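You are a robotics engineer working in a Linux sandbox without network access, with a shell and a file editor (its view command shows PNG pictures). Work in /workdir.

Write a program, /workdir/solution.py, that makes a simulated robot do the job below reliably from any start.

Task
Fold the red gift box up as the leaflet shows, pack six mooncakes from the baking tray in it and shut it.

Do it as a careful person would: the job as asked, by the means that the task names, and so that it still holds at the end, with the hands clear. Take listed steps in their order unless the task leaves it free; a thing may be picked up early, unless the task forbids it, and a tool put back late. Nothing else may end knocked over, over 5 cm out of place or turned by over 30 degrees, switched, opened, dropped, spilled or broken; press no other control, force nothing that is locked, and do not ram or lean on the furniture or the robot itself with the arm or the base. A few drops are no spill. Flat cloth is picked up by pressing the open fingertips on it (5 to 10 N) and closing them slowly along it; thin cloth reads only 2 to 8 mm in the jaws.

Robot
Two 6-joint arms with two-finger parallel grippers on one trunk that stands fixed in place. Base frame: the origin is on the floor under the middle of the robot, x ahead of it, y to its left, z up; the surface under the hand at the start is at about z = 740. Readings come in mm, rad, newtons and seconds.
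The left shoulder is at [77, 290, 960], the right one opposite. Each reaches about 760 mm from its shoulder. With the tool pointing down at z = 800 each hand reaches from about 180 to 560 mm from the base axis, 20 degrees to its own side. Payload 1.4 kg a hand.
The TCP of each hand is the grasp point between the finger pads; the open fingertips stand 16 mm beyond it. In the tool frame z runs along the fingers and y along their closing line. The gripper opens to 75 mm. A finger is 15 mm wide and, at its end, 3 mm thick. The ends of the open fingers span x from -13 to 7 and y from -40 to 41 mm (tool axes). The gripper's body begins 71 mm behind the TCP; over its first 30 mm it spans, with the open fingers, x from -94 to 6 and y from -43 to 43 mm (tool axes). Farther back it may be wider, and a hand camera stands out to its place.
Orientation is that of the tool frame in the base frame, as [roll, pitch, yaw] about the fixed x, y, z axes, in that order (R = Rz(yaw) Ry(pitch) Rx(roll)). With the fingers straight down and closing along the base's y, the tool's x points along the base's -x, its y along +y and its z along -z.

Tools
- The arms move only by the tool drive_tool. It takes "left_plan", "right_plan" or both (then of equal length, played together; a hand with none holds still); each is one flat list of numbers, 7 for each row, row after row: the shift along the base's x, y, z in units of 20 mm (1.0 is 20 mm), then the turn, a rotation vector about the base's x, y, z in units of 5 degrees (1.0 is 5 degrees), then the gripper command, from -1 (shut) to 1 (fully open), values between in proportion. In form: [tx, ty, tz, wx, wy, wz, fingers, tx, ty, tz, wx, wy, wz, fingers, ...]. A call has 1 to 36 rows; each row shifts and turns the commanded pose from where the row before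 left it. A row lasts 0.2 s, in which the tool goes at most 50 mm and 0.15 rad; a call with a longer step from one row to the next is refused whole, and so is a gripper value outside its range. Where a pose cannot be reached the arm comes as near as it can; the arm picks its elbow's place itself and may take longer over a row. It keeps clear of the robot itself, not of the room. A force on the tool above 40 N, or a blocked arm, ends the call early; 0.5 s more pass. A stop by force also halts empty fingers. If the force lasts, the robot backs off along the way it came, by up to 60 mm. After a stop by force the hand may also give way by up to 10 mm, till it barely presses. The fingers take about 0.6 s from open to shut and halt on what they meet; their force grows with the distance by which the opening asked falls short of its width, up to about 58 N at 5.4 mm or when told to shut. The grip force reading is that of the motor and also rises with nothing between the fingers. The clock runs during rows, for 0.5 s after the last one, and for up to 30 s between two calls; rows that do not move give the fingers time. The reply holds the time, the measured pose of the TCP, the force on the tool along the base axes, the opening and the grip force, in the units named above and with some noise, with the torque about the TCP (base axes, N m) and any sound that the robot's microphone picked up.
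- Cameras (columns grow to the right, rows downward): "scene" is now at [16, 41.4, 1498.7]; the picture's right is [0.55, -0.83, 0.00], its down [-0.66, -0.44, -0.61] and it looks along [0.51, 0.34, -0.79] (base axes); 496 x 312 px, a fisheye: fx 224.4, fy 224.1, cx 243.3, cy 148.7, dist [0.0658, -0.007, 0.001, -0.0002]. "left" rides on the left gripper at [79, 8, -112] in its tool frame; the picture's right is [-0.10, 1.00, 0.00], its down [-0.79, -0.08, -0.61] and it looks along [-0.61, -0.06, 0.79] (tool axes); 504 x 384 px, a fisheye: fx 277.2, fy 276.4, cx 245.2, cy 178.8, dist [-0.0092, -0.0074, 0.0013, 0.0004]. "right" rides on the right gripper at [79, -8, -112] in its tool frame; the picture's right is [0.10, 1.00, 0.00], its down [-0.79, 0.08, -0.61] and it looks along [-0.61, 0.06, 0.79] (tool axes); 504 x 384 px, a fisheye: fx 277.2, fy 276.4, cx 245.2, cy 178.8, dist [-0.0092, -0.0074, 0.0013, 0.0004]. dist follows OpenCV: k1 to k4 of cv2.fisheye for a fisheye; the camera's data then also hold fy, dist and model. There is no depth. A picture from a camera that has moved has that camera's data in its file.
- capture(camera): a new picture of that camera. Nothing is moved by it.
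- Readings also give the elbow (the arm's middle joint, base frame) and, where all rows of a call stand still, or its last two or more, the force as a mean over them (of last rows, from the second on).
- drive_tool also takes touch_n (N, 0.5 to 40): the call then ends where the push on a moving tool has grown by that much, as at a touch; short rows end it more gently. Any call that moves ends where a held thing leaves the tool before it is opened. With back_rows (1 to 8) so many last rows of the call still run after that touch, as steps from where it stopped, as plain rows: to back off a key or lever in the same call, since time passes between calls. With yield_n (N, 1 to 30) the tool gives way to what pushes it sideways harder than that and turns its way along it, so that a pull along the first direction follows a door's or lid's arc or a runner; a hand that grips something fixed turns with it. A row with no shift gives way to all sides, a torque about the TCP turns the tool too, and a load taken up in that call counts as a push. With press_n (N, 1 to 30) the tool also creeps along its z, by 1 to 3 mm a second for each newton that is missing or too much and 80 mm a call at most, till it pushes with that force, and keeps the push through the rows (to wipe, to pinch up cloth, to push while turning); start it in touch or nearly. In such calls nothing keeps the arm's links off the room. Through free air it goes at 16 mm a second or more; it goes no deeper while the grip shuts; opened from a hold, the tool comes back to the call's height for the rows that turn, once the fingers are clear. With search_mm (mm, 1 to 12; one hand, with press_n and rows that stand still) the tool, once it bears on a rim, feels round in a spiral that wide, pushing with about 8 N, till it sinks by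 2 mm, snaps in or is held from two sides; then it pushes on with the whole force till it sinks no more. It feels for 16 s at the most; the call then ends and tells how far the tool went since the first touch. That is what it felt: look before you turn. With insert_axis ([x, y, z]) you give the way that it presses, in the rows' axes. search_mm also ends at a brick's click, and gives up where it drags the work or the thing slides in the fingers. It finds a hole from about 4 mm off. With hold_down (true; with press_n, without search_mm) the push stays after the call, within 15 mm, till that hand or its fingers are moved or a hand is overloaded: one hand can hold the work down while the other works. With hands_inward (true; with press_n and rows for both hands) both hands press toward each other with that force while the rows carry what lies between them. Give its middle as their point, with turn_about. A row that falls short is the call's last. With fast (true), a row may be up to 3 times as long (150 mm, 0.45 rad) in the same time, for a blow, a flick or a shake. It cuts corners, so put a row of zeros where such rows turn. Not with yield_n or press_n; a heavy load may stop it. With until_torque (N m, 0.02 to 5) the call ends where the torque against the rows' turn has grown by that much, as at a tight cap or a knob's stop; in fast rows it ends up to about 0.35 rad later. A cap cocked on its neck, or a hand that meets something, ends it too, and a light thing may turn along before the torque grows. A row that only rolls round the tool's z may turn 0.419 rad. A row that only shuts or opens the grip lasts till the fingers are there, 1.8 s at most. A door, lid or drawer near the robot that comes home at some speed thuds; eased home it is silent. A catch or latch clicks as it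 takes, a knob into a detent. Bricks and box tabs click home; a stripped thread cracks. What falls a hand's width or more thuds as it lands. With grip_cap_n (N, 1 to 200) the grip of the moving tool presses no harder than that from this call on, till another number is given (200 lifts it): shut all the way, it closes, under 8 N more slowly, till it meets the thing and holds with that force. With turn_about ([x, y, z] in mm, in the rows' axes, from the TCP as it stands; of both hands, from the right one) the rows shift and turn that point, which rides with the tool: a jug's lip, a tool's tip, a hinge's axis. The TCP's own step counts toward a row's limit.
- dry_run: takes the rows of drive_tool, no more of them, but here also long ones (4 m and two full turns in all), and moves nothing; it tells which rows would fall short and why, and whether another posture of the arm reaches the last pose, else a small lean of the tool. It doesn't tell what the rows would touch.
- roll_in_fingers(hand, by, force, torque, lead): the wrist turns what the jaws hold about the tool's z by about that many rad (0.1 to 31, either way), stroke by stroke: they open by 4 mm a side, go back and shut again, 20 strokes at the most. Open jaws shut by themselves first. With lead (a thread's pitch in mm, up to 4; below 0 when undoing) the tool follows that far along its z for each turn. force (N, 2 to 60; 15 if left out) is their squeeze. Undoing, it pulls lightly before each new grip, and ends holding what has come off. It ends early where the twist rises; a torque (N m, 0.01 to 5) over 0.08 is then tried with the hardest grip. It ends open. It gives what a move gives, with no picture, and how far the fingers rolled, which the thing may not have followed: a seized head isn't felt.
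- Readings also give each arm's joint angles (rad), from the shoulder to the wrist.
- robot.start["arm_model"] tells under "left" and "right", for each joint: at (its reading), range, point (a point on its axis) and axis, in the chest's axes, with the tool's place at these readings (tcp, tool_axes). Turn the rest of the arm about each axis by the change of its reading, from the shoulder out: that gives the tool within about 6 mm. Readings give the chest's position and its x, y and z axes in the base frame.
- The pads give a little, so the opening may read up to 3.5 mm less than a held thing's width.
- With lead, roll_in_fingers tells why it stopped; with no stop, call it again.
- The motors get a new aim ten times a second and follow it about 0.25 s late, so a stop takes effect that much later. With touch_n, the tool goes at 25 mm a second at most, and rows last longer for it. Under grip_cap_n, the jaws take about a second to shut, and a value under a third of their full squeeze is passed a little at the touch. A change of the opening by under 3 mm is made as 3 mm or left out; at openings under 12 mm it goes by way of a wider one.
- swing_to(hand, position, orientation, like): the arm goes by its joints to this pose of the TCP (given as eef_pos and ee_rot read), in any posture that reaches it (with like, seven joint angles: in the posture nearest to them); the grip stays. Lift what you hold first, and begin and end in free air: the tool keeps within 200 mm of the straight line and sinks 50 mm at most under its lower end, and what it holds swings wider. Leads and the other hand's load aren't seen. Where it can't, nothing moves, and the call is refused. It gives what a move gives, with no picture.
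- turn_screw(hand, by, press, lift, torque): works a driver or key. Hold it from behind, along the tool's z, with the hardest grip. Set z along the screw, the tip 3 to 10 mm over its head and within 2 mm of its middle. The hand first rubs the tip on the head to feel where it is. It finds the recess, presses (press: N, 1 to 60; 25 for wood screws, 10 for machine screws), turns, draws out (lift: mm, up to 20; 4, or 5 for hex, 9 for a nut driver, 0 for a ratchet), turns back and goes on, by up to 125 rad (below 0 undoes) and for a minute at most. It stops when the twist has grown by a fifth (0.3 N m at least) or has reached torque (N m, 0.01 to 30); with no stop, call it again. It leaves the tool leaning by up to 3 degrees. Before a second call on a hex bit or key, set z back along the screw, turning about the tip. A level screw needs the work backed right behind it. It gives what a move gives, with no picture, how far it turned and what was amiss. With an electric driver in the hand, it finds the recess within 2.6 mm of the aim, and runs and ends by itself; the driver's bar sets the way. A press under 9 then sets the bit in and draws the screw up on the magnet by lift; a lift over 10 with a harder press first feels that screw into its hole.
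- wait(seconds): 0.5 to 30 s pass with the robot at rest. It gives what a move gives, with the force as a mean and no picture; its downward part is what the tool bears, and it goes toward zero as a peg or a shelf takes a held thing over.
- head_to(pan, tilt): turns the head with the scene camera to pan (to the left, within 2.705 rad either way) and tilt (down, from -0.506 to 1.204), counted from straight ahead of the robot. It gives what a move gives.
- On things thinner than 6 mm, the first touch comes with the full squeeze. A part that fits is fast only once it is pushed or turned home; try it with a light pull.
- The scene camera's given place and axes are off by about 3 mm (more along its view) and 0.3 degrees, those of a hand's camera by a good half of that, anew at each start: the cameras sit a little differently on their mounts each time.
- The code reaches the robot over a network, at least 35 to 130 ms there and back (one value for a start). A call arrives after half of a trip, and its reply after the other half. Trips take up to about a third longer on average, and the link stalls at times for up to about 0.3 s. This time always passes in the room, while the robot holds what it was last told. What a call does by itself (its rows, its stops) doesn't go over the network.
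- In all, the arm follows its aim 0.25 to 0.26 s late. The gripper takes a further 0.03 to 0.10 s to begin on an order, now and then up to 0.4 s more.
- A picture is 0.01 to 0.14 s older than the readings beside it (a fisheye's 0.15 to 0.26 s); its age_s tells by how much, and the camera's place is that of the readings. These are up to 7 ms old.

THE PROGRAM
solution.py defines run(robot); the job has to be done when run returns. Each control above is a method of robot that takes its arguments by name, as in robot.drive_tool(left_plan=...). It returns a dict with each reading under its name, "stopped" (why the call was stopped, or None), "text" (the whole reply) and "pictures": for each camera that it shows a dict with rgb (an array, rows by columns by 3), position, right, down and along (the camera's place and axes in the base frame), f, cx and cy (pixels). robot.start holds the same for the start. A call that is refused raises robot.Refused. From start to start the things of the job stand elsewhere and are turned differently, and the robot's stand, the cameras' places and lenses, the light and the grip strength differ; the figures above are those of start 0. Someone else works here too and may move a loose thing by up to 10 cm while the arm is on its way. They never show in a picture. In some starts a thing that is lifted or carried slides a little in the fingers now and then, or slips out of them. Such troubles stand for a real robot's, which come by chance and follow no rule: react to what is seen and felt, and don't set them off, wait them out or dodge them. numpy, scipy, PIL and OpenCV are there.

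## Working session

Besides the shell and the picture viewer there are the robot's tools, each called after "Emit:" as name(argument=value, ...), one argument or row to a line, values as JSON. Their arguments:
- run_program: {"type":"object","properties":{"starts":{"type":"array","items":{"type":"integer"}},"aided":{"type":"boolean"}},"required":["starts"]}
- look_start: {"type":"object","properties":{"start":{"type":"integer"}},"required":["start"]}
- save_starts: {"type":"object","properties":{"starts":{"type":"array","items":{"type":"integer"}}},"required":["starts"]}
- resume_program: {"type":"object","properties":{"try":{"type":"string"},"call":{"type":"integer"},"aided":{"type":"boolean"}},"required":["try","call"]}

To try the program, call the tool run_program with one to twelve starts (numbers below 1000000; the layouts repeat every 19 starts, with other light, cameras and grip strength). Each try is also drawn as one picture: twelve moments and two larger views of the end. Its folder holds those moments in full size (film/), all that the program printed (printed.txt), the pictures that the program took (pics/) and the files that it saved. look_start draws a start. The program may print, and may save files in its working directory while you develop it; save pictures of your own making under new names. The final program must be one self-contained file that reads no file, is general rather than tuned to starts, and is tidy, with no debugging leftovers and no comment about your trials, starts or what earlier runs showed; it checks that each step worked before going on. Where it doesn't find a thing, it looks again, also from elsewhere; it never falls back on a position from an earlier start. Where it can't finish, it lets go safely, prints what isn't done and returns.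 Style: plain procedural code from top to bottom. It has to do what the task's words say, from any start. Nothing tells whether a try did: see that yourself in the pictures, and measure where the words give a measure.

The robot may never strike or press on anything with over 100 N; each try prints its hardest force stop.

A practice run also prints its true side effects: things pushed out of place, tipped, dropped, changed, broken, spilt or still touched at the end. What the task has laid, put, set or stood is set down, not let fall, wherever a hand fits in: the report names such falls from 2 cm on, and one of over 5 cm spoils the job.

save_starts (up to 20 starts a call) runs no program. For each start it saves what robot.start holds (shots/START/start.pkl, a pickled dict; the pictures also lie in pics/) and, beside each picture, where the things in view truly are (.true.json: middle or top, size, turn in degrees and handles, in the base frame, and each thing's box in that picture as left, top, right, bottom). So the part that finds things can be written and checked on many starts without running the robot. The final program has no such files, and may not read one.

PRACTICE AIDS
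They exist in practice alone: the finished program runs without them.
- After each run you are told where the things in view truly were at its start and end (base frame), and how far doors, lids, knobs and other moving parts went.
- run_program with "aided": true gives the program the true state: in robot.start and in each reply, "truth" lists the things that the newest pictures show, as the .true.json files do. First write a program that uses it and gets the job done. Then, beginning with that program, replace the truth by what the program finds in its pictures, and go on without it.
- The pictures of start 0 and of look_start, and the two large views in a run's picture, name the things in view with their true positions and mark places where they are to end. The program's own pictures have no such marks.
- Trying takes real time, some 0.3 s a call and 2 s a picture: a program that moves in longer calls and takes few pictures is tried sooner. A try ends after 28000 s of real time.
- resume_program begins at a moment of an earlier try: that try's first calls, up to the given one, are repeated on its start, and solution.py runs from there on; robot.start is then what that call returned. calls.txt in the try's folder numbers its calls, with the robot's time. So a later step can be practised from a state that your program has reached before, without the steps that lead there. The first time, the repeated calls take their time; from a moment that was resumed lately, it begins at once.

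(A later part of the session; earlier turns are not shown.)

```bash
cd /workdir; ls; ls src runs; cat src/build.sh 2>/dev/null || cat build.sh; wc -l src/*.py
```

```text
__pycache__
pics
runs
shots
solution.py
src
start0
tmp
runs:
002_start0
003_start0
004_start0
005_start0
006_start0
006_start3
007_start3
008_start3

src:
build.sh
dev.py
p1_base.py
p2_belief.py
p3_move.py
p4_vision.py
x1.py
x2.py
xc.py
#!/bin/bash
cd /workdir/src; cat p1_base.py p2_belief.py p3_move.py p4_vision.py $( ls p[5-8]_*.py 2>/dev/null ) dev.py "$@" > ../solution.py; python3 -m py_compile ../solution.py
   45 src/dev.py
  217 src/p1_base.py
   73 src/p2_belief.py
  112 src/p3_move.py
  271 src/p4_vision.py
   29 src/x1.py
   14 src/x2.py
   31 src/xc.py
  792 total
```

```bash
cd /workdir/src; cat p1_base.py p2_belief.py
```

```text
"""Fold the red gift box, pack six mooncakes from the tray in it and shut it.

Lengths are in mm.  The box frame has its origin on the table under the middle of the box's
floor, u (x) toward the lid, v (y) to the left and z up.  Poses are 4 x 4 matrices.
"""
from types import SimpleNamespace

import cv2
import numpy as np
from scipy.ndimage import gaussian_filter, map_coordinates
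from scipy.spatial.transform import Rotation

HANDS = ("left", "right")
TABLE = 740.0
X, Y, Z = np.eye(3)


class Failed(Exception):
    """A step did not work out and cannot be repaired."""


# ---------------------------------------------------------------- geometry

def unit(v):
    v = np.asarray(v, float)
    return v / (np.linalg.norm(v, axis=-1, keepdims=True) + 1e-12)


def turn(axis, degrees):
    """Rotation matrix about a unit axis."""
    x, y, z = axis
    k = np.array([[0, -z, y], [z, 0, -x], [-y, x, 0]])
    a = np.radians(degrees)
    return np.eye(3) + np.sin(a) * k + (1 - np.cos(a)) * k @ k


def from_rotvec(w):
    """Rotation matrix of a rotation vector given in degrees."""
    return turn(unit(w), np.linalg.norm(w))


def to_rotvec(rot):
    """Rotation vector of a matrix, in degrees."""
    s = np.array([rot[2, 1] - rot[1, 2], rot[0, 2] - rot[2, 0], rot[1, 0] - rot[0, 1]]) / 2
    c = (np.trace(rot) - 1) / 2
    if c < -0.9:
        return Rotation.from_matrix(rot).as_rotvec(degrees=True)
    return unit(s) * np.degrees(np.arctan2(np.linalg.norm(s), c))


def pose(rot=np.eye(3), place=(0, 0, 0)):
    t = np.eye(4)
    t[:3, :3], t[:3, 3] = rot, place
    return t


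def inverse(t):
    return pose(t[:3, :3].T, -t[:3, :3].T @ t[:3, 3])


def carry(t, points):
    return np.asarray(points, float) @ t[:3, :3].T + t[:3, 3]


def about(point, axis, degrees):
    """The motion that turns about the line through a point."""
    rot = turn(axis, degrees)
    return pose(rot, point - rot @ point)


def shifted(t, by):
    return pose(t[:3, :3], t[:3, 3] + by)


def nudged(t, step):
    """Shift a pose by step[:3] and turn it about its own origin by step[3:]."""
    return pose(from_rotvec(step[3:]) @ t[:3, :3], t[:3, 3] + step[:3])


def difference(a, b):
    """The step that nudges pose b into pose a."""
    return np.r_[a[:3, 3] - b[:3, 3], to_rotvec(a[:3, :3] @ b[:3, :3].T)]


# ---------------------------------------------------------------- the arms

JOINTS = [0, 1, 3, 4, 5, 6]
TIP = 16.0
DOWN = np.diag([-1.0, 1.0, -1.0])


def arm_from(model, chest):
    return SimpleNamespace(
        at=np.degrees(model["at"])[JOINTS], range=np.degrees(model["range"])[JOINTS],
        points=np.array(model["point"])[JOINTS] + chest, axes=unit(np.array(model["axis"])[JOINTS]),
        tool=pose(Rotation.from_matrix(np.transpose(model["tool_axes"])).as_matrix(), model["tcp"] + chest))


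def chain(arm, q):
    """Tool pose, and a point and the axis of each joint, at joint angles q (degrees)."""
    rot, shift = np.eye(3), np.zeros(3)
    points, axes = np.empty((6, 3)), np.empty((6, 3))
    for i in range(6):
        points[i], axes[i] = rot @ arm.points[i] + shift, rot @ arm.axes[i]
        rot = rot @ turn(arm.axes[i], q[i] - arm.at[i])
        shift = points[i] - rot @ arm.points[i]
    return pose(rot, shift) @ arm.tool, points, axes


def joints_for(arm, target, q, margin=1.0):
    """Joint angles for a tool pose, and by how much they miss it."""
    weight = np.array([1, 1, 1, 3, 3, 3])
    for _ in range(40):
        tool, points, axes = chain(arm, q)
        error = difference(target, tool) * weight
        if np.linalg.norm(error) < 0.03:
            break
        jac = np.vstack([np.radians(np.cross(axes, tool[:3, 3] - points)).T, 3 * axes.T])
        step = np.linalg.solve(jac.T @ jac + 0.01 * np.eye(6), jac.T @ error)
        new = np.clip(q + step * min(1, 25 / np.abs(step).max()), arm.range[:, 0] + margin, arm.range[:, 1] - margin)
        if np.abs(new - q).max() < 0.002:
            break
        q = new
    return q, np.linalg.norm(error)


def weight_on_joints(tool, points, axes):
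    """Rough torque of the arm's own weight about each joint, N m."""
    centres = [(points[1] + points[2]) / 2, (points[2] + points[3]) / 2, points[4], (points[5] + tool[:3, 3]) / 2]
    torque = np.zeros(6)
    for centre, mass, last in zip(centres, (1.4, 1.0, 0.8, 0.8), (2, 3, 4, 6)):
        arm = centre - points[:last]
        torque[:last] -= 9.81e-3 * mass * (axes[:last, 0] * arm[:, 1] - axes[:last, 1] * arm[:, 0])
    return torque


# What an arm's readings hide: joint offsets, sag, play, an offset of the tool, an offset of the
# whole arm, the seat of the camera, and a remainder that changes from pose to pose.
OFFSET, SAG, PLAY, TOOL, STAND, SEAT, REST = (slice(6 * i, 6 * i + 6) for i in range(7))
ARM_SPREAD = np.r_[1.2, 1, 1.5, 2, 1.2, 2,  0, 0.06, 0.12, 0.5, 0.5, 0.5,  [0.08] * 6,  3, 3, 4, 0.3, 0.3, 0.8,
                   3, 3, 3, 0.3, 0.5, 0.3,  1.5, 1.5, 1.5, 0.2, 0.2, 0.2,  0.7, 0.7, 0.5, 0.12, 0.12, 0.12]
ARM_USUAL = np.zeros(42)
ARM_USUAL[SAG] = 0, 0.06, 0.05, 0.5, 0.6, 0.6


def true_tool(arm, q, read, sense, hidden):
    """Where the tool really is when it reads so, its joints having last turned in this sense."""
    tool, points, axes = chain(arm, q)
    bent = chain(arm, q + hidden[OFFSET] + hidden[SAG] * weight_on_joints(tool, points, axes) + hidden[PLAY] * sense)[0]
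    real = nudged(read, difference(bent, tool)) @ nudged(np.eye(4), hidden[TOOL])
    middle = np.array([350, 130, TABLE])
    real = shifted(nudged(np.eye(4), hidden[STAND]) @ shifted(real, -middle), middle)
    return nudged(real, hidden[REST])


def gripper_parts(gap):
    """Convex pieces of the gripper in the tool frame: two fingers in two pieces each, body, wrist, camera."""
    def slab(x0, x1, y0, y1, z):
        return [(x, y, z) for x in (x0, x1) for y in (y0, y1)]
    parts = []
    for s in (1, -1):
        y = s * gap / 2
        knuckle = slab(-28, 6, y, y + s * 7, -13)
        parts.append(slab(-6, 6, y, y + s * 2, TIP) + knuckle)
        parts.append(knuckle + slab(-62, 6, y, y + s * 22, -50) + slab(-94, 6, y, y + s * 23, -70))
    parts.append(slab(-94, 6, -43, 43, -62) + slab(-94, 6, -43, 43, -95))
    parts.append(slab(-78, -10, -34, 34, -95) + slab(-78, -10, -34, 34, -200))
    parts.append(slab(64, 98, -22, 22, -100) + slab(64, 98, -22, 22, -135) + slab(-15, -10, -6, 6, -130))
    return [np.array(p, float) for p in parts]


# ---------------------------------------------------------------- the box

CARD = 3.0


def both_ways(half):
    return half + [(u, -v) for u, v in half[::-1]]


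def blank_panels():
    """Each panel of the flat blank: its parent, a point and the axis of its crease, its outline."""
    panels = {
        "floor": (None, (0, 0), Y, both_ways([(-76.5, 101.5), (76.5, 101.5)])),
        "front": ("floor", (-76.5, 0), Y, both_ways([(-125.5, 103), (-76.5, 103)])),
        "top": ("front", (-125.5, 0), Y, both_ways([(-132.4, 99), (-125.5, 99)])),
        "inner": ("top", (-132.4, 0), Y, both_ways([(-179, 38.5), (-182, 39.5), (-182, 71), (-179, 73), (-179, 96.3), (-132.4, 99)])),
        "back": ("floor", (76.5, 0), -Y, both_ways([(76.5, 102), (125.7, 102)])),
        "lid": ("back", (125.7, 0), -Y, both_ways([(125.7, 97), (270, 97)])),
        "flap": ("lid", (270, 0), -Y, both_ways([(270, 91.8), (311, 81)])),
    }
    for name, s in (("left", 1), ("right", -1)):
        sided = {
            "side": ("floor", (0, 101.5), s * X, [(-73.3, 101.5), (-73.3, 151.2), (73.3, 151.2), (73.3, 101.5)]),
            "front ear": (name + " side", (-73.3, 127), Y, [(-73.3, 105), (-132.3, 105), (-132.3, 139.5), (-110, 149.2), (-73.3, 149.2)]),
            "back ear": (name + " side", (73.3, 127), -Y, [(73.3, 105), (73.3, 149.2), (108, 149.2), (130.4, 139.5), (130.4, 105)]),
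            "wing": ("lid", (198, 97), s * X, [(132.5, 97), (133.5, 102), (139.4, 110.7), (147.5, 120.2), (162, 130.4),
                                               (178.7, 138.6), (247.4, 138.6), (263.5, 97)]),
        }
        for part, (parent, (u, v), axis, outline) in sided.items():
            panels[f"{name} {part}"] = (parent, (u, s * v), axis, [(a, s * b) for a, b in outline][::s])
    return {name: SimpleNamespace(parent=parent, pivot=np.array([*pivot, CARD / 2]), axis=axis, outline=np.array(outline, float))
            for name, (parent, pivot, axis, outline) in panels.items()}


PANELS = blank_panels()
CREASES = list(PANELS)[1:]


def panel_poses(angles):
    """For each panel, the motion from the flat blank to its place, with creases bent by these angles."""
    poses = {"floor": np.eye(4)}
    for name in CREASES:
        p = PANELS[name]
        poses[name] = poses[p.parent] @ about(p.pivot, p.axis, angles.get(name, 0.0))
    return poses


# ---------------------------------------------------------------- what the program knows

# One Gaussian belief holds the box's pose, its creases, the seat of the head's camera and what
# each arm's readings hide.  Every picture refines it.
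BOX, BENDS, HEAD = slice(0, 6), slice(6, 20), slice(20, 26)
ARMS = {"left": slice(26, 68), "right": slice(68, 110)}
S = SimpleNamespace()


def begin(robot):
    S.robot, S.now = robot, robot.start
    S.arm = {h: arm_from(robot.start["arm_model"][h], np.array(robot.start["chest position"])) for h in HANDS}
    S.aim = {h: read_pose(h) for h in HANDS}
    S.gap = {h: S.now[h + "_finger_gap"] for h in HANDS}
    S.sense = {h: np.zeros(6) for h in HANDS}
    S.bias = {h: np.zeros(6) for h in HANDS}
    S.goal = {h: None for h in HANDS}
    S.push = {h: np.zeros(3) for h in HANDS}
    S.mean = np.r_[350, 150, TABLE, np.zeros(23), ARM_USUAL, ARM_USUAL]
    S.cov = np.diag(np.r_[100, 100, 0.05, 0.01, 0.01, 45, [0.3] * 14, 2.5, 2.5, 4, 0.3, 0.3, 0.3, ARM_SPREAD, ARM_SPREAD] ** 2)


def read_pose(hand):
    return pose(Rotation.from_euler("xyz", S.now[hand + "_ee_rot"]).as_matrix(), S.now[hand + "_eef_pos"])


def read_joints(hand):
    return joints_for(S.arm[hand], read_pose(hand), np.degrees(S.now[hand + "_joint angles"])[JOINTS], -2)[0]


def tool_pose(hand):
    return true_tool(S.arm[hand], read_joints(hand), read_pose(hand), S.sense[hand], S.mean[ARMS[hand]])


def box_pose(values=None):
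    x, y, z, roll, pitch, yaw = S.mean[BOX] if values is None else values
    return pose(turn(Z, yaw) @ from_rotvec([roll, pitch, 0]), (x, y, z))


def bends():
    return dict(zip(CREASES, S.mean[BENDS]))


def forget(index, value, spread):
    """Replace one entry of the belief by a fresh guess."""
    S.cov[index, :] = S.cov[:, index] = 0
    S.mean[index], S.cov[index, index] = value, spread ** 2


def expect(crease, angle, spread):
    forget(BENDS.start + CREASES.index(crease), angle, spread)


def box_may_have_moved(by):
    for index, spread in ((0, by), (1, by), (5, by / 2.5)):
        S.cov[index, index] += spread ** 2


def take_reply(reply):
    """Note new readings.  The pose-dependent remainder of an arm's error fades as the arm moves."""
    before = {h: read_joints(h) for h in HANDS}
    S.now = reply
    for h in HANDS:
        moved = read_joints(h) - before[h]
        S.sense[h] = np.clip(S.sense[h] + moved / 0.3, -1, 1)
        keep = np.exp(-np.linalg.norm(moved) / 40)
        rest = np.arange(110)[ARMS[h]][REST]
        S.mean[rest] *= keep
        S.cov[rest, :] *= keep
        S.cov[:, rest] *= keep
        S.cov[rest, rest] += (1 - keep ** 2) * ARM_SPREAD[REST] ** 2
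```

```bash
cd /workdir/src; cat p3_move.py p4_vision.py
```

```text
# ---------------------------------------------------------------- moving

LAG = np.array([0.22, 0.72, 0.55, 0.6, 0.58, 0.45])      # degrees that friction holds each joint back
GIVE = np.array([0.72, 0.72, 0.72, 5.7, 5.7, 5.7])      # degrees that each joint yields per N m


def step_to(tool, gap=None, push=(0, 0, 0), speed=110):
    """A waypoint: true tool pose, opening, force to press with there (N), and speed on the way (mm/s)."""
    return SimpleNamespace(tool=tool, gap=gap, push=np.array(push, float), speed=speed)


def joints_to_reach(hand, tool, q):
    """The joint readings at which the tool truly has this pose, and by how much they miss."""
    arm, hidden = S.arm[hand], S.mean[ARMS[hand]]
    for _ in range(3):
        read = chain(arm, q)[0]
        error = difference(true_tool(arm, q, read, S.sense[hand], hidden), read)
        before, (q, miss) = q, joints_for(arm, nudged(tool, -error), q, 2.0)
        if np.abs(q - before).max() < 2:
            break
    return q, miss


def aim_for(hand, q, sense, push):
    """The pose to command so that the soft arm comes to rest at q, pressing with this force."""
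    arm = S.arm[hand]
    tool, points, axes = chain(arm, q)
    torque = np.cross(axes, carry(tool, TIP * Z) - points) @ push / 1000
    ahead = q + S.bias[hand] + LAG * sense + GIVE * torque
    return chain(arm, np.clip(ahead, arm.range[:, 0] + 1.2, arm.range[:, 1] - 1.2))[0]


def rows_through(hand, waypoints, counts):
    """Commanded poses and openings, one for each row, along the waypoints."""
    last = S.goal[hand] or step_to(tool_pose(hand))
    q, sense, gap, rows = read_joints(hand), S.sense[hand].copy(), S.gap[hand], []
    for point, count in zip(waypoints, counts):
        step, gap_end = difference(point.tool, last.tool), gap if point.gap is None else point.gap
        for t in np.arange(1, count + 1) / count:
            before, (q, miss) = q, joints_to_reach(hand, nudged(last.tool, t * step), q)
            if miss > 12:
                raise Failed(f"the {hand} hand cannot reach {np.round(point.tool[:3, 3])}")
            sense = np.clip(sense + (q - before) / 0.15, -1, 1)
            rows.append((aim_for(hand, q, sense, last.push + t * (point.push - last.push)), gap + t * (gap_end - gap)))
        last, gap = point, gap_end
    return rows


def send(rows, **options):
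    """Play rows of commanded poses and openings, given for one hand or both."""
    steps = {}
    for hand, sequence in rows.items():
        poses = [S.aim[hand]] + [aim for aim, _ in sequence]
        steps[hand] = [difference(b, a) for a, b in zip(poses, poses[1:])]
    plans = {hand: [] for hand in rows}
    for i in range(len(next(iter(rows.values())))):
        pieces = int(max(max(np.linalg.norm(s[i][:3]) / 48, np.linalg.norm(s[i][3:]) / 8.3) for s in steps.values())) + 1
        for hand in rows:
            opening = np.clip(rows[hand][i][1] / 37.5 - 1, -1, 1)
            plans[hand] += [[*(steps[hand][i][:3] / 20 / pieces), *(steps[hand][i][3:] / 5 / pieces), opening]] * pieces
    for first in range(0, len(next(iter(plans.values()))), 36):
        reply = S.robot.drive_tool(**{h + "_plan": np.ravel(p[first:first + 36]).tolist() for h, p in plans.items()}, **options)
        take_reply(reply)
        trace("drive", reply, rows)
        if reply["stopped"]:
            for hand in rows:
                S.aim[hand], S.goal[hand] = read_pose(hand), None
            return False
    for hand, sequence in rows.items():
        S.aim[hand], S.gap[hand] = sequence[-1]
    return True


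def move(paths, **options):
    """Take one hand or both through their waypoints, in step with each other."""
    counts = []
    for i in range(len(next(iter(paths.values())))):
        need = 1
        for hand, path in paths.items():
            last = path[i - 1] if i else S.goal[hand] or step_to(tool_pose(hand))
            step = difference(path[i].tool, last.tool)
            gap = next((p.gap for p in path[:i][::-1] if p.gap is not None), S.gap[hand])
            squeeze = 0 if path[i].gap is None else abs(path[i].gap - gap)
            far = max(np.linalg.norm(step[:3]), 3.2 * np.linalg.norm(step[3:]), squeeze, 2 * np.linalg.norm(path[i].push - last.push))
            need = max(need, int(np.ceil(far / (0.2 * path[i].speed))))
        counts.append(need)
    rows = {hand: rows_through(hand, path, counts) for hand, path in paths.items()}
    for hand, path in paths.items():
        S.goal[hand] = path[-1]
    return send(rows, **options)


def go(hand, *waypoints, **options):
    return move({hand: list(waypoints)}, **options)


def settle(hand, tolerance=1.0, tries=4):
    """In free air: creep joint by joint until the tool is where it was sent."""
    arm, goal = S.arm[hand], S.goal[hand]
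    for _ in range(tries):
        if np.linalg.norm(carry(tool_pose(hand), TIP * Z) - carry(goal.tool, TIP * Z)) < tolerance:
            return
        q = read_joints(hand)
        want = joints_to_reach(hand, goal.tool, q)[0]
        aimed = joints_for(arm, S.aim[hand], q, 0)[0]
        error = want - q
        lead = aimed - q - S.bias[hand]
        against = np.maximum(0.7 * LAG - lead * np.sign(error), 0)
        ahead = aimed + np.where(np.abs(error) > 0.06, error + against * np.sign(error), 0)
        send({hand: [(chain(arm, ahead)[0], S.gap[hand])] * 2})


# ---------------------------------------------------------------- seeing

def project(view, points):
    """Pixels of base-frame points in a fisheye picture."""
    q = (np.asarray(points, float) - view.pose[:3, 3]) @ view.pose[:3, :3]
    r = np.hypot(q[..., 0], q[..., 1]) + 1e-9
    a = np.arctan2(r, q[..., 2])
    d = a * np.polyval([*view.dist[::-1], 1], np.minimum(a, 1.6) ** 2) / r
    return view.centre + view.focal * q[..., :2] * d[..., None]


def rays(view, pixels):
    p = (np.asarray(pixels, float) - view.centre) / view.focal
    d = np.linalg.norm(p, axis=-1) + 1e-9
    a = d
    for _ in range(8):
        a = d / np.polyval([*view.dist[::-1], 1], a ** 2)
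    return np.concatenate([p * (np.sin(a) / d)[..., None], np.cos(a)[..., None]], -1) @ view.pose[:3, :3].T


def on_level(view, pixels, z):
    r = rays(view, pixels)
    return view.pose[:3, 3] + r * ((z - view.pose[2, 3]) / np.minimum(r[..., 2], -1e-3))[..., None]


def camera_pose(view, mean):
    """Where the camera truly stood, under these values of the belief."""
    if view.name == "scene":
        return view.given @ nudged(np.eye(4), mean[HEAD])
    hidden = mean[ARMS[view.name]]
    tool = true_tool(S.arm[view.name], view.q, view.read, view.sense, hidden)
    return tool @ inverse(view.read) @ view.given @ nudged(np.eye(4), hidden[SEAT])


def fill_hull(mask, view, corners):
    """Mark in a mask what a convex body covers."""
    t = np.linspace(0, 1, 5)[:, None, None, None]
    points = (corners[:, None] * t + corners[None] * (1 - t)).reshape(-1, 3)
    points = points[unit(points - view.pose[:3, 3]) @ view.pose[:3, 2] > 0.1]
    if len(points) > 3:
        cv2.fillConvexPoly(mask, cv2.convexHull(project(view, points).round().astype(np.int32)), 1)


def robot_mask(view):
    """The pixels that the robot itself may cover, and the lens's black corners."""
    mask = np.zeros(view.rgb.shape[:2], np.uint8)
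    cube = np.array([(x, y, z) for x in (-1, 1) for y in (-1, 1) for z in (-1, 1)])
    for hand in HANDS:
        tool, parts = tool_pose(hand), gripper_parts(S.now[hand + "_finger_gap"])
        for part in parts[:-1] if hand == view.name else parts:
            fill_hull(mask, view, carry(tool, part))
        if hand != view.name:
            points = chain(S.arm[hand], read_joints(hand))[1]
                fill_hull(mask, view, np.vstack([a + 36 * cube, b + 36 * cube]))
    if view.name == "scene":
        for y in range(-350, 400, 100):
            fill_hull(mask, view, cube * (75, 50, 25) + (60, y, 830))
    black = (cv2.blur(view.rgb.max(2), (3, 3)) < 10).astype(np.uint8)
    return cv2.dilate(mask | black, np.ones((5, 5) if view.name == "scene" else (9, 9), np.uint8)) > 0


def take_picture(name):
    """A picture with its camera's pose, a map of how red each pixel is, and the robot's mask."""
    reply = S.robot.capture(camera=name)
    shot = reply["pictures"][name]
    axes = Rotation.from_matrix(np.transpose([shot["right"], shot["down"], shot["along"]])).as_matrix()
    view = SimpleNamespace(name=name, rgb=np.asarray(shot["rgb"]), given=pose(axes, shot["position"]), dist=shot["dist"],
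                           focal=np.array([shot["f"], shot["fy"]]), centre=np.array([shot["cx"], shot["cy"]]))
    if name != "scene":
        view.q, view.read, view.sense = read_joints(name), read_pose(name), S.sense[name].copy()
    view.pose = camera_pose(view, S.mean)
    view.smooth = gaussian_filter(view.rgb.astype(np.float32), (0.6, 0.6, 0))
    view.hidden = robot_mask(view)
    r, g, b = np.moveaxis(view.smooth, 2, 0)
    view.red = (r - g > 0.38 * r) & (r - g > 12) & (g - b < 0.5 * (r - g))
    trace("picture", reply, view)
    return view


def edge_samples():
    """Points along the cut edges of the blank and its slots: panel, place and outward direction."""
    samples = []
    for index, panel in enumerate(PANELS.values()):
        outline = panel.outline
        for a, b in zip(outline, np.roll(outline, -1, 0)):
            length, along = np.linalg.norm(b - a), unit(b - a)
            for s in np.linspace(3, length - 3, int(length / 5)) if length > 8 else ():
                samples.append((index, *(a + s * along), -along[1], along[0]))
    samples = np.array(samples)
    return samples[:, 0].astype(int), samples[:, 1:3], samples[:, 3:5]


EDGE_PANEL, EDGE_PLACE, EDGE_OUT = edge_samples()


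def placed_panels(box, angles):
    """The pose of each panel in the base frame, as one array."""
    return box_pose(box) @ np.array(list(panel_poses(dict(zip(CREASES, angles))).values()))


def box_silhouette(view, panels):
    """The box as it would look: for each pixel (at twice the resolution) whether card covers it."""
    mask = np.zeros(np.multiply(view.rgb.shape[:2], 2), np.uint8)
    t = np.linspace(0, 1, 8, endpoint=False)[None, :, None]
    for place, panel in zip(panels, PANELS.values()):
        rim = (panel.outline[:, None] * (1 - t) + np.roll(panel.outline, -1, 0)[:, None] * t).reshape(-1, 2)
        for z in (0, CARD / 2, CARD):
            pixels = project(view, carry(place, np.c_[rim, np.full(len(rim), z)]))
            cv2.fillPoly(mask, [np.round(32 * pixels + 8).astype(np.int32)], 1, shift=4)
    return mask


def at_pixels(image, pixels, order=0, outside=0):
    return map_coordinates(image, [pixels[..., 1], pixels[..., 0]], order=order, cval=outside)


def outline_points(view, panels):
    """The edge samples that lie on the box's outline in this view: panel, place in it, pixel, outward normal."""
    places = panels[EDGE_PANEL]

    def pixel(flat, z):
        local = np.c_[flat, np.broadcast_to(z, len(flat))]
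        return project(view, np.einsum("nij,nj->ni", places[:, :3, :3], local) + places[:, :3, 3])
    middle = pixel(EDGE_PLACE, CARD / 2)
    along = pixel(EDGE_PLACE + EDGE_OUT[:, ::-1] * (1, -1), CARD / 2) - middle
    normal = unit(along[:, ::-1] * (1, -1))
    normal *= np.sign(((pixel(EDGE_PLACE + EDGE_OUT, CARD / 2) - middle) * normal).sum(1))[:, None]
    z = np.where(((pixel(EDGE_PLACE, CARD) - middle) * normal).sum(1) > 0, CARD, 0)
    pixels = pixel(EDGE_PLACE, z)
    card = box_silhouette(view, panels)
    good = np.linalg.norm(along, axis=1) > 0.08
    for s, covered in ((-1.5, 1), (1.5, 0), (3.5, 0)):
        good &= (at_pixels(card, 2 * (pixels + s * normal) + 0.5, outside=2) == covered)
        good &= at_pixels(view.hidden.view(np.uint8), pixels + s * normal, outside=1) == 0
    return EDGE_PANEL[good], np.c_[EDGE_PLACE, z][good], pixels[good], normal[good]


def find_edges(view, pixels, normals, reach):
    """Along each normal, the nearest place within reach where red card ends: offset, and whether found."""
    s = np.arange(-np.ceil(reach.max()) - 3, np.ceil(reach.max()) + 3.1, 0.5)
    line = pixels[:, None] + s[None, :, None] * normals[:, None]
    r, g, b = (at_pixels(view.smooth[..., i], line, 1, np.nan) for i in range(3))
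    red, hidden = r - g, at_pixels(view.hidden.view(np.uint8), line, outside=1) > 0
    share = red / (r + 8)
    ends = (share[:, :-10] > 0.36) & (g - b < 0.5 * red)[:, :-10] & (red[:, 10:] < 0.45 * red[:, :-10]) & (share[:, 10:] < 0.27)
    ends &= ~hidden[:, 10:] & ~hidden[:, :-10] & (np.abs(s[5:-5]) <= reach[:, None])
    score = np.where(ends, np.nan_to_num(red[:, 4:-6] - red[:, 6:-4]) / (1 + (s[5:-5] / reach[:, None]) ** 2), 0)
    best = score.argmax(1)
    window = red[np.arange(len(best))[:, None], best[:, None] + np.arange(11)]
    inside = (window - window[:, -1:]) / (window[:, :1] - window[:, -1:] + 1e-6)
    offset = s[best] - 0.25 + 0.5 * np.clip(inside, -0.2, 1.2).sum(1)
    return np.nan_to_num(offset), (score.max(1) > 0) & np.isfinite(offset)


def fit_box(view):
    """Fit camera pose, box pose and creases to the box's outline in a picture, starting from the belief."""
    view.pose = start = camera_pose(view, S.mean)
    link = np.zeros((26, 110))
    link[6:, :20] = np.eye(20)
    for i in np.arange(110)[HEAD if view.name == "scene" else ARMS[view.name]]:
        link[:6, i] = difference(camera_pose(view, S.mean + 0.1 * np.eye(110)[i]), start) / 0.1
    prior = link @ S.cov @ link.T + 1e-6 * np.eye(26)
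    firm, spread, y = np.linalg.inv(prior), prior, np.zeros(26)

    def place(y):
        view.pose = nudged(start, y[:6])
        return placed_panels(S.mean[BOX] + y[6:12], S.mean[BENDS] + y[12:])
    for shrink in (1, 0.7, 0.5, 0.35, 0.2, 0.1, 0, 0):
        panel, local, pixels, normals = outline_points(view, place(y))
        if len(panel) < 12:
            view.pose = start
            return None
        jac = np.empty((len(panel), 26))
        for i in range(26):
            places = place(y + 0.05 * np.eye(26)[i])[panel]
            moved = project(view, np.einsum("nij,nj->ni", places[:, :3, :3], local) + places[:, :3, 3])
            jac[:, i] = ((moved - pixels) * normals).sum(1) / 0.05
        doubt = np.sqrt(np.einsum("ni,ij,nj->n", jac, spread + shrink ** 2 * prior, jac))
        reach = np.clip(2.5 * doubt, 2.5, 40)
        offset, found = find_edges(view, pixels, normals, reach)
        step = np.zeros(26)
        for scale in (1, 0.5, 0.25, 0.15):
            weight = found / (1 + ((offset - jac @ step) / np.maximum(scale * reach, 0.5)) ** 2) ** 2
            information = (jac.T * weight) @ jac
            spread = np.linalg.inv(firm + information)
            step = spread @ (jac.T @ (weight * offset) - firm @ y)
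        y = y + step
    place(y)
    agree = found & (np.abs(offset - jac @ step) < 1.2)
    return SimpleNamespace(y=y, gain=S.cov @ link.T @ firm, shrink=prior - spread, agree=agree, panel=panel,
                           pixels=pixels, surprise=y @ firm @ y)


def accept(fit):
    S.mean = S.mean + fit.gain @ fit.y
    S.cov = S.cov - fit.gain @ fit.shrink @ fit.gain.T
    S.cov = (S.cov + S.cov.T) / 2


def finger_rims(gap):
    """Points on the outline of both fingers as their own camera sees it (tool frame), and the way along it."""
    rims = []
    for s in (1, -1):
        corners = np.array([(6, 22, -50), (6, 7, -13), (6, 1.7, TIP), (6, 0, TIP), (-6, 0, TIP), (-28, 0, -13)])
        corners = (corners + (0, gap / 2, 0)) * (1, s, 1)
        for i, count in ((0, 6), (1, 12), (4, 12)):
            a, b = corners[i], corners[i + 1]
            rims += [(a + t * (b - a), s * unit(b - a)) for t in np.linspace(0.15, 0.85, count)]
    return np.array(rims)[:, 0], np.array(rims)[:, 1]


def fit_fingers(view):
    """Learn how the camera sits on its hand from the fingers' outline against the red card."""
    index = np.arange(110)[ARMS[view.name]][SEAT]
    points, along = finger_rims(S.now[view.name + "_finger_gap"])
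    prior, y, mount = S.cov[np.ix_(index, index)], np.zeros(6), inverse(view.read) @ view.given

    def pixels(y, points):
        lens = SimpleNamespace(**{**vars(view), "pose": mount @ nudged(np.eye(4), S.mean[index] + y)})
        return project(lens, points)
    bare = SimpleNamespace(smooth=view.smooth, hidden=np.zeros_like(view.hidden))
    for reach in (9, 5, 2.5):
        here = pixels(y, points)
        inward = unit((pixels(y, points + along) - here)[:, ::-1] * (1, -1))
        offset, found = find_edges(bare, here, inward, np.full(len(here), reach))
        jac = np.transpose([((pixels(y + 0.05 * e, points) - here) * inward).sum(1) / 0.05 for e in np.eye(6)])
        weight = found / (1 + (2 * offset / reach) ** 2) ** 2
        spread = np.linalg.inv(np.linalg.inv(prior) + (jac.T * weight) @ jac)
        y = y + spread @ (jac.T @ (weight * offset) - np.linalg.solve(prior, y))
    trace("fingers", offset, found)
    if found.sum() > 15:
        accept(SimpleNamespace(y=y, gain=S.cov[:, index] @ np.linalg.inv(prior), shrink=prior - spread))


def search_box(view):
    """Find the box anywhere on the table, with its creases as believed, by the red area it covers."""
    small = view.red[::2, ::2].astype(np.float32) - 0.5
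    small[view.hidden[::2, ::2]] = 0
    points = []
    for place, panel in zip(panel_poses(bends()).values(), PANELS.values()):
        low, high = panel.outline.min(0), panel.outline.max(0)
        grid = np.mgrid[low[0] + 4:high[0]:16, low[1] + 4:high[1]:16].reshape(2, -1).T
        grid = grid[[cv2.pointPolygonTest(panel.outline.astype(np.float32), tuple(p), False) > 0 for p in grid]]
        points.append(carry(place, np.c_[grid, np.zeros(len(grid))]))
    points = np.vstack(points)
    best = (-np.inf, None)
    places = np.mgrid[150:640:12, -150:480:12].reshape(2, -1).T
    for yaw in range(-60, 110, 5):
        cloud = points @ turn(Z, yaw).T + TABLE * Z
        score = at_pixels(small, project(view, cloud[None] + np.c_[places, 0 * places[:, 0]][:, None]) / 2).sum(1)
        best = max(best, (score.max(), (*places[score.argmax()], yaw)))
    for index, value, spread in zip((0, 1, 5), best[1], (10, 10, 4)):
        forget(index, value, spread)
    return best[0] / len(points)


def look(name):
    """Take a picture and learn from it.  Returns the share of the box's outline that was where the fit has it."""
    view = take_picture(name)
    if name != "scene" and S.now[name + "_finger_gap"] > 70:
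        fit_fingers(view)
    fit = fit_box(view)
    trace("fit", fit, view)
    if fit is None:
        return 0.0
    if fit.agree.mean() > 0.5:
        accept(fit)
    return fit.agree.mean()
```

```bash
cd /workdir/src; cat dev.py xc.py x2.py; cat ../runs/008_start3/calls.txt | head -60
```

```text
# ---------------------------------------------------------------- development only
import pickle, os
np.set_printoptions(precision=1, suppress=True, linewidth=220)
LOG = open('log.txt', 'w')
TRUE_NAMES = {'front wall': 'front', 'wall top': 'top', 'inner wall': 'inner', 'back wall': 'back', 'lid': 'lid', 'left lid wing': 'left wing', 'right lid wing': 'right wing'}
def log(*a):
    print(*a, file=LOG, flush=True)
def truth(reply=None):
    out = {}
    for t in (reply or S.last).get('truth', []):
        n = t['name']
        if n == 'red gift box': out['box'] = (*t['centre'], t['yaw'] + 90, t['tilt'])
        elif n.startswith('red gift box ') and 'now' in t:
            n = n[13:]; n = TRUE_NAMES.get(n, n)
            out[n if n in CREASES else 'flap'] = t['now']
    return out
def short(n): return ''.join(w[0] for w in n.split()) if ' ' in n else n
def tstr():
    t = truth()
    return ' '.join(f"{short(k)}={np.round(v).astype(int)}" for k, v in t.items() if k == 'box' or abs(v) >= 0.5)
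S.calls = 0; S.shots = 0
def trace(kind, a, b):
    if kind == 'drive':
        S.calls += 1; S.last = a; B = inverse(box_pose())
        for h in b:
            tip = carry(B @ tool_pose(h), TIP * Z); g = S.goal[h]
            e = tip - carry(B @ g.tool, TIP * Z) if g else 0
            log(f"#{S.calls} t={a['time']:.0f} {h[0]} tip", tip, 'e', e, 'F', B[:3, :3] @ a[h + '_contact_force'], 'gap', a[h + '_finger_gap'], a[h + '_grip_force'], a['stopped'] or '', '|', tstr(), [l for l in a['text'].split('\n') if 'sound' in l or 'heard' in l or 'short' in l or 'click' in l] or '')
    elif kind == 'picture':
        S.calls += 1; S.last = a
    elif kind == 'fit':
        fit, view = a, b; S.shots += 1
        im = cv2.resize(view.rgb[:, :, ::-1], None, fx=2, fy=2, interpolation=cv2.INTER_CUBIC)
        cs, _ = cv2.findContours(view.hidden.astype(np.uint8), cv2.RETR_LIST, cv2.CHAIN_APPROX_NONE)
        cv2.drawContours(im, [c * 2 for c in cs], -1, (200, 100, 0), 1)
        if fit is not None:
            for p, ok in zip(fit.pixels, fit.agree): cv2.circle(im, tuple(np.round(2 * p + .5).astype(int)), 1, (0, 255, 0) if ok else (0, 255, 255), -1)
            log(f"#{S.calls} look {view.name} n={len(fit.agree)} ok={fit.agree.mean():.2f} chi={fit.surprise:.0f} box", (S.mean[BOX] + fit.y[6:12])[[0, 1, 5]], 'cam', fit.y[:6], ' '.join(f'{short(k)}={v:.0f}' for k, v in zip(CREASES, S.mean[BENDS] + fit.y[12:]) if abs(v) > 1), '|', tstr())
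        cv2.putText(im, f'#{S.calls}', (5, 25), 0, .8, (0, 255, 255), 2)
        cv2.imwrite(f'v{S.calls:03d}_{view.name}.jpg', im)
def save_state(name):
    pickle.dump({k: v for k, v in vars(S).items() if k != 'robot'}, open(f'state_{name}.pkl', 'wb')); log('STATE', name, 'after call', S.calls)
def load_state(robot, path):
    vars(S).update(pickle.load(open(path, 'rb'))); S.robot = robot
def hand_rot(hand, place, lean, spin=0, roll=0):
    d = np.asarray(place)[:2] - S.arm[hand].points[0][:2]
    return turn(Z, np.degrees(np.arctan2(d[1], d[0]))) @ turn(Y, -lean) @ turn(X, roll) @ turn(Z, spin) @ DOWN
def calibrate(robot):
    begin(robot)
    move({'left': [step_to(pose(hand_rot('left', (280, 400), 0), (280, 400, 1020)), 75)], 'right': [step_to(pose(hand_rot('right', (300, -300), 0), (300, -300, 1020)), 75)]})
    take_reply(robot.head_to(pan=0.35, tilt=1.1)); S.calls += 1
    view = take_picture('scene'); log('search', search_box(view), S.mean[BOX])
    fit = fit_box(view); trace('fit', fit, view); accept(fit)
    for hand, views in [('left', [(0, 0, 130, 5, 0, 0), (-30, 20, 80, 15, 45, 10), (0, 0, 60, 15, -35, -15)]), ('right', [(-30, -60, 130, 20, 0, 0), (-30, -50, 80, 35, -50, 10), (-30, -50, 60, 30, 30, -15)])]:
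        for u, v, z, lean, spin, roll in views:
            p = carry(box_pose(), (u, v, z))
            go(hand, step_to(pose(hand_rot(hand, p, lean, spin, roll), p), 75), step_to(pose(hand_rot(hand, p, lean, spin, roll), p), 75))
            look(hand)
        if hand == 'left': go('left', step_to(pose(hand_rot('left', (280, 400), 0), (280, 400, 950)), 75))
    go('right', step_to(pose(hand_rot('right', (300, -200), 0), (300, -200, 900)), 75))
    look('scene')
    log(list(truth()))
    save_state('cal')
def W(tip, R, gap=None, push=(0, 0, 0), speed=60, finger=0, x=0):
    """waypoint in the box frame; the point is the tip of finger +1/-1 (or the middle)"""
    B = box_pose(); tip = np.array(tip, float)
    return step_to(B @ pose(R, tip - R @ (x, finger * (gap or 0) / 2, TIP)), gap, B[:3, :3] @ np.array(push, float), speed)
def RR(yaw=0, pitch=0, roll=0):
    """tool leaning: yaw about z, then fingers pointing forward by pitch, and to the left by roll"""
    return turn(Z, yaw) @ turn(X, roll) @ turn(Y, -pitch) @ DOWN
def true_box():
    t = truth()
    if 'box' in t:
        log('true box', t['box'], 'est', S.mean[BOX][[0, 1, 5]])
        if np.hypot(*(S.mean[:2] - t['box'][:2])) > 3 or abs(S.mean[5] - t['box'][3]) > 1.2: S.mean[[0, 1, 5]] = t['box'][0], t['box'][1], t['box'][3]
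def run(robot):
    calibrate(robot)
    R = RR(-20, 0, 0)
    go('left', W((0, 30, 60), R, 0, speed=120), W((0, 30, 5), R, 0), W((0, 30, 3), R, 0, (0, 0, -8)))
    R = RR(0, 10, 35)
    go('right', W((0, -162, 60), R, 0, speed=120), W((0, -162, 6), R, 0)); settle('right')
    go('right', W((0, -162, 1), R, 0, (0, 0, -1.5)))
    go('right', W((0, -151, 1), R, 0, (0, 3, -1.5), 20))
    for a in [4, 8, 14, 20, 30, 40, 50, 60]:
        d = np.array([0, -np.cos(np.radians(a)), np.sin(np.radians(a))]); n = np.array([0, d[2], -d[1]])
        go('right', W(np.array([0, -101.5, 1.5]) + 49.7 * d, R, 0, -3 * d + .5 * n, 20))
    robot.capture(camera='right')
    go('right', W((0, -180, 60), R, 0))
    take_reply(robot.wait(seconds=3)); S.last = S.now; log(tstr())
1 3.3 s drive_tool
2 4.7 s head_to
3 4.7 s capture
4 13.2 s drive_tool
5 13.3 s capture
6 16.0 s drive_tool
7 16.0 s capture
8 19.7 s drive_tool
9 19.7 s capture
10 23.3 s drive_tool
11 28.2 s drive_tool
12 28.2 s capture
13 30.9 s drive_tool
14 30.9 s capture
15 34.6 s drive_tool
16 34.6 s capture
17 38.7 s drive_tool
18 38.8 s capture
19 43.3 s drive_tool
20 46.9 s drive_tool
21 47.9 s drive_tool
22 48.8 s drive_tool
23 49.8 s drive_tool
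24 50.5 s drive_tool
25 51.7 s drive_tool
26 52.8 s drive_tool
27 53.7 s drive_tool
28 54.7 s drive_tool
29 55.7 s drive_tool
30 56.8 s drive_tool
31 58.0 s drive_tool
32 59.2 s drive_tool
33 60.3 s drive_tool
34 60.4 s capture
35 62.0 s drive_tool
36 65.5 s wait
```

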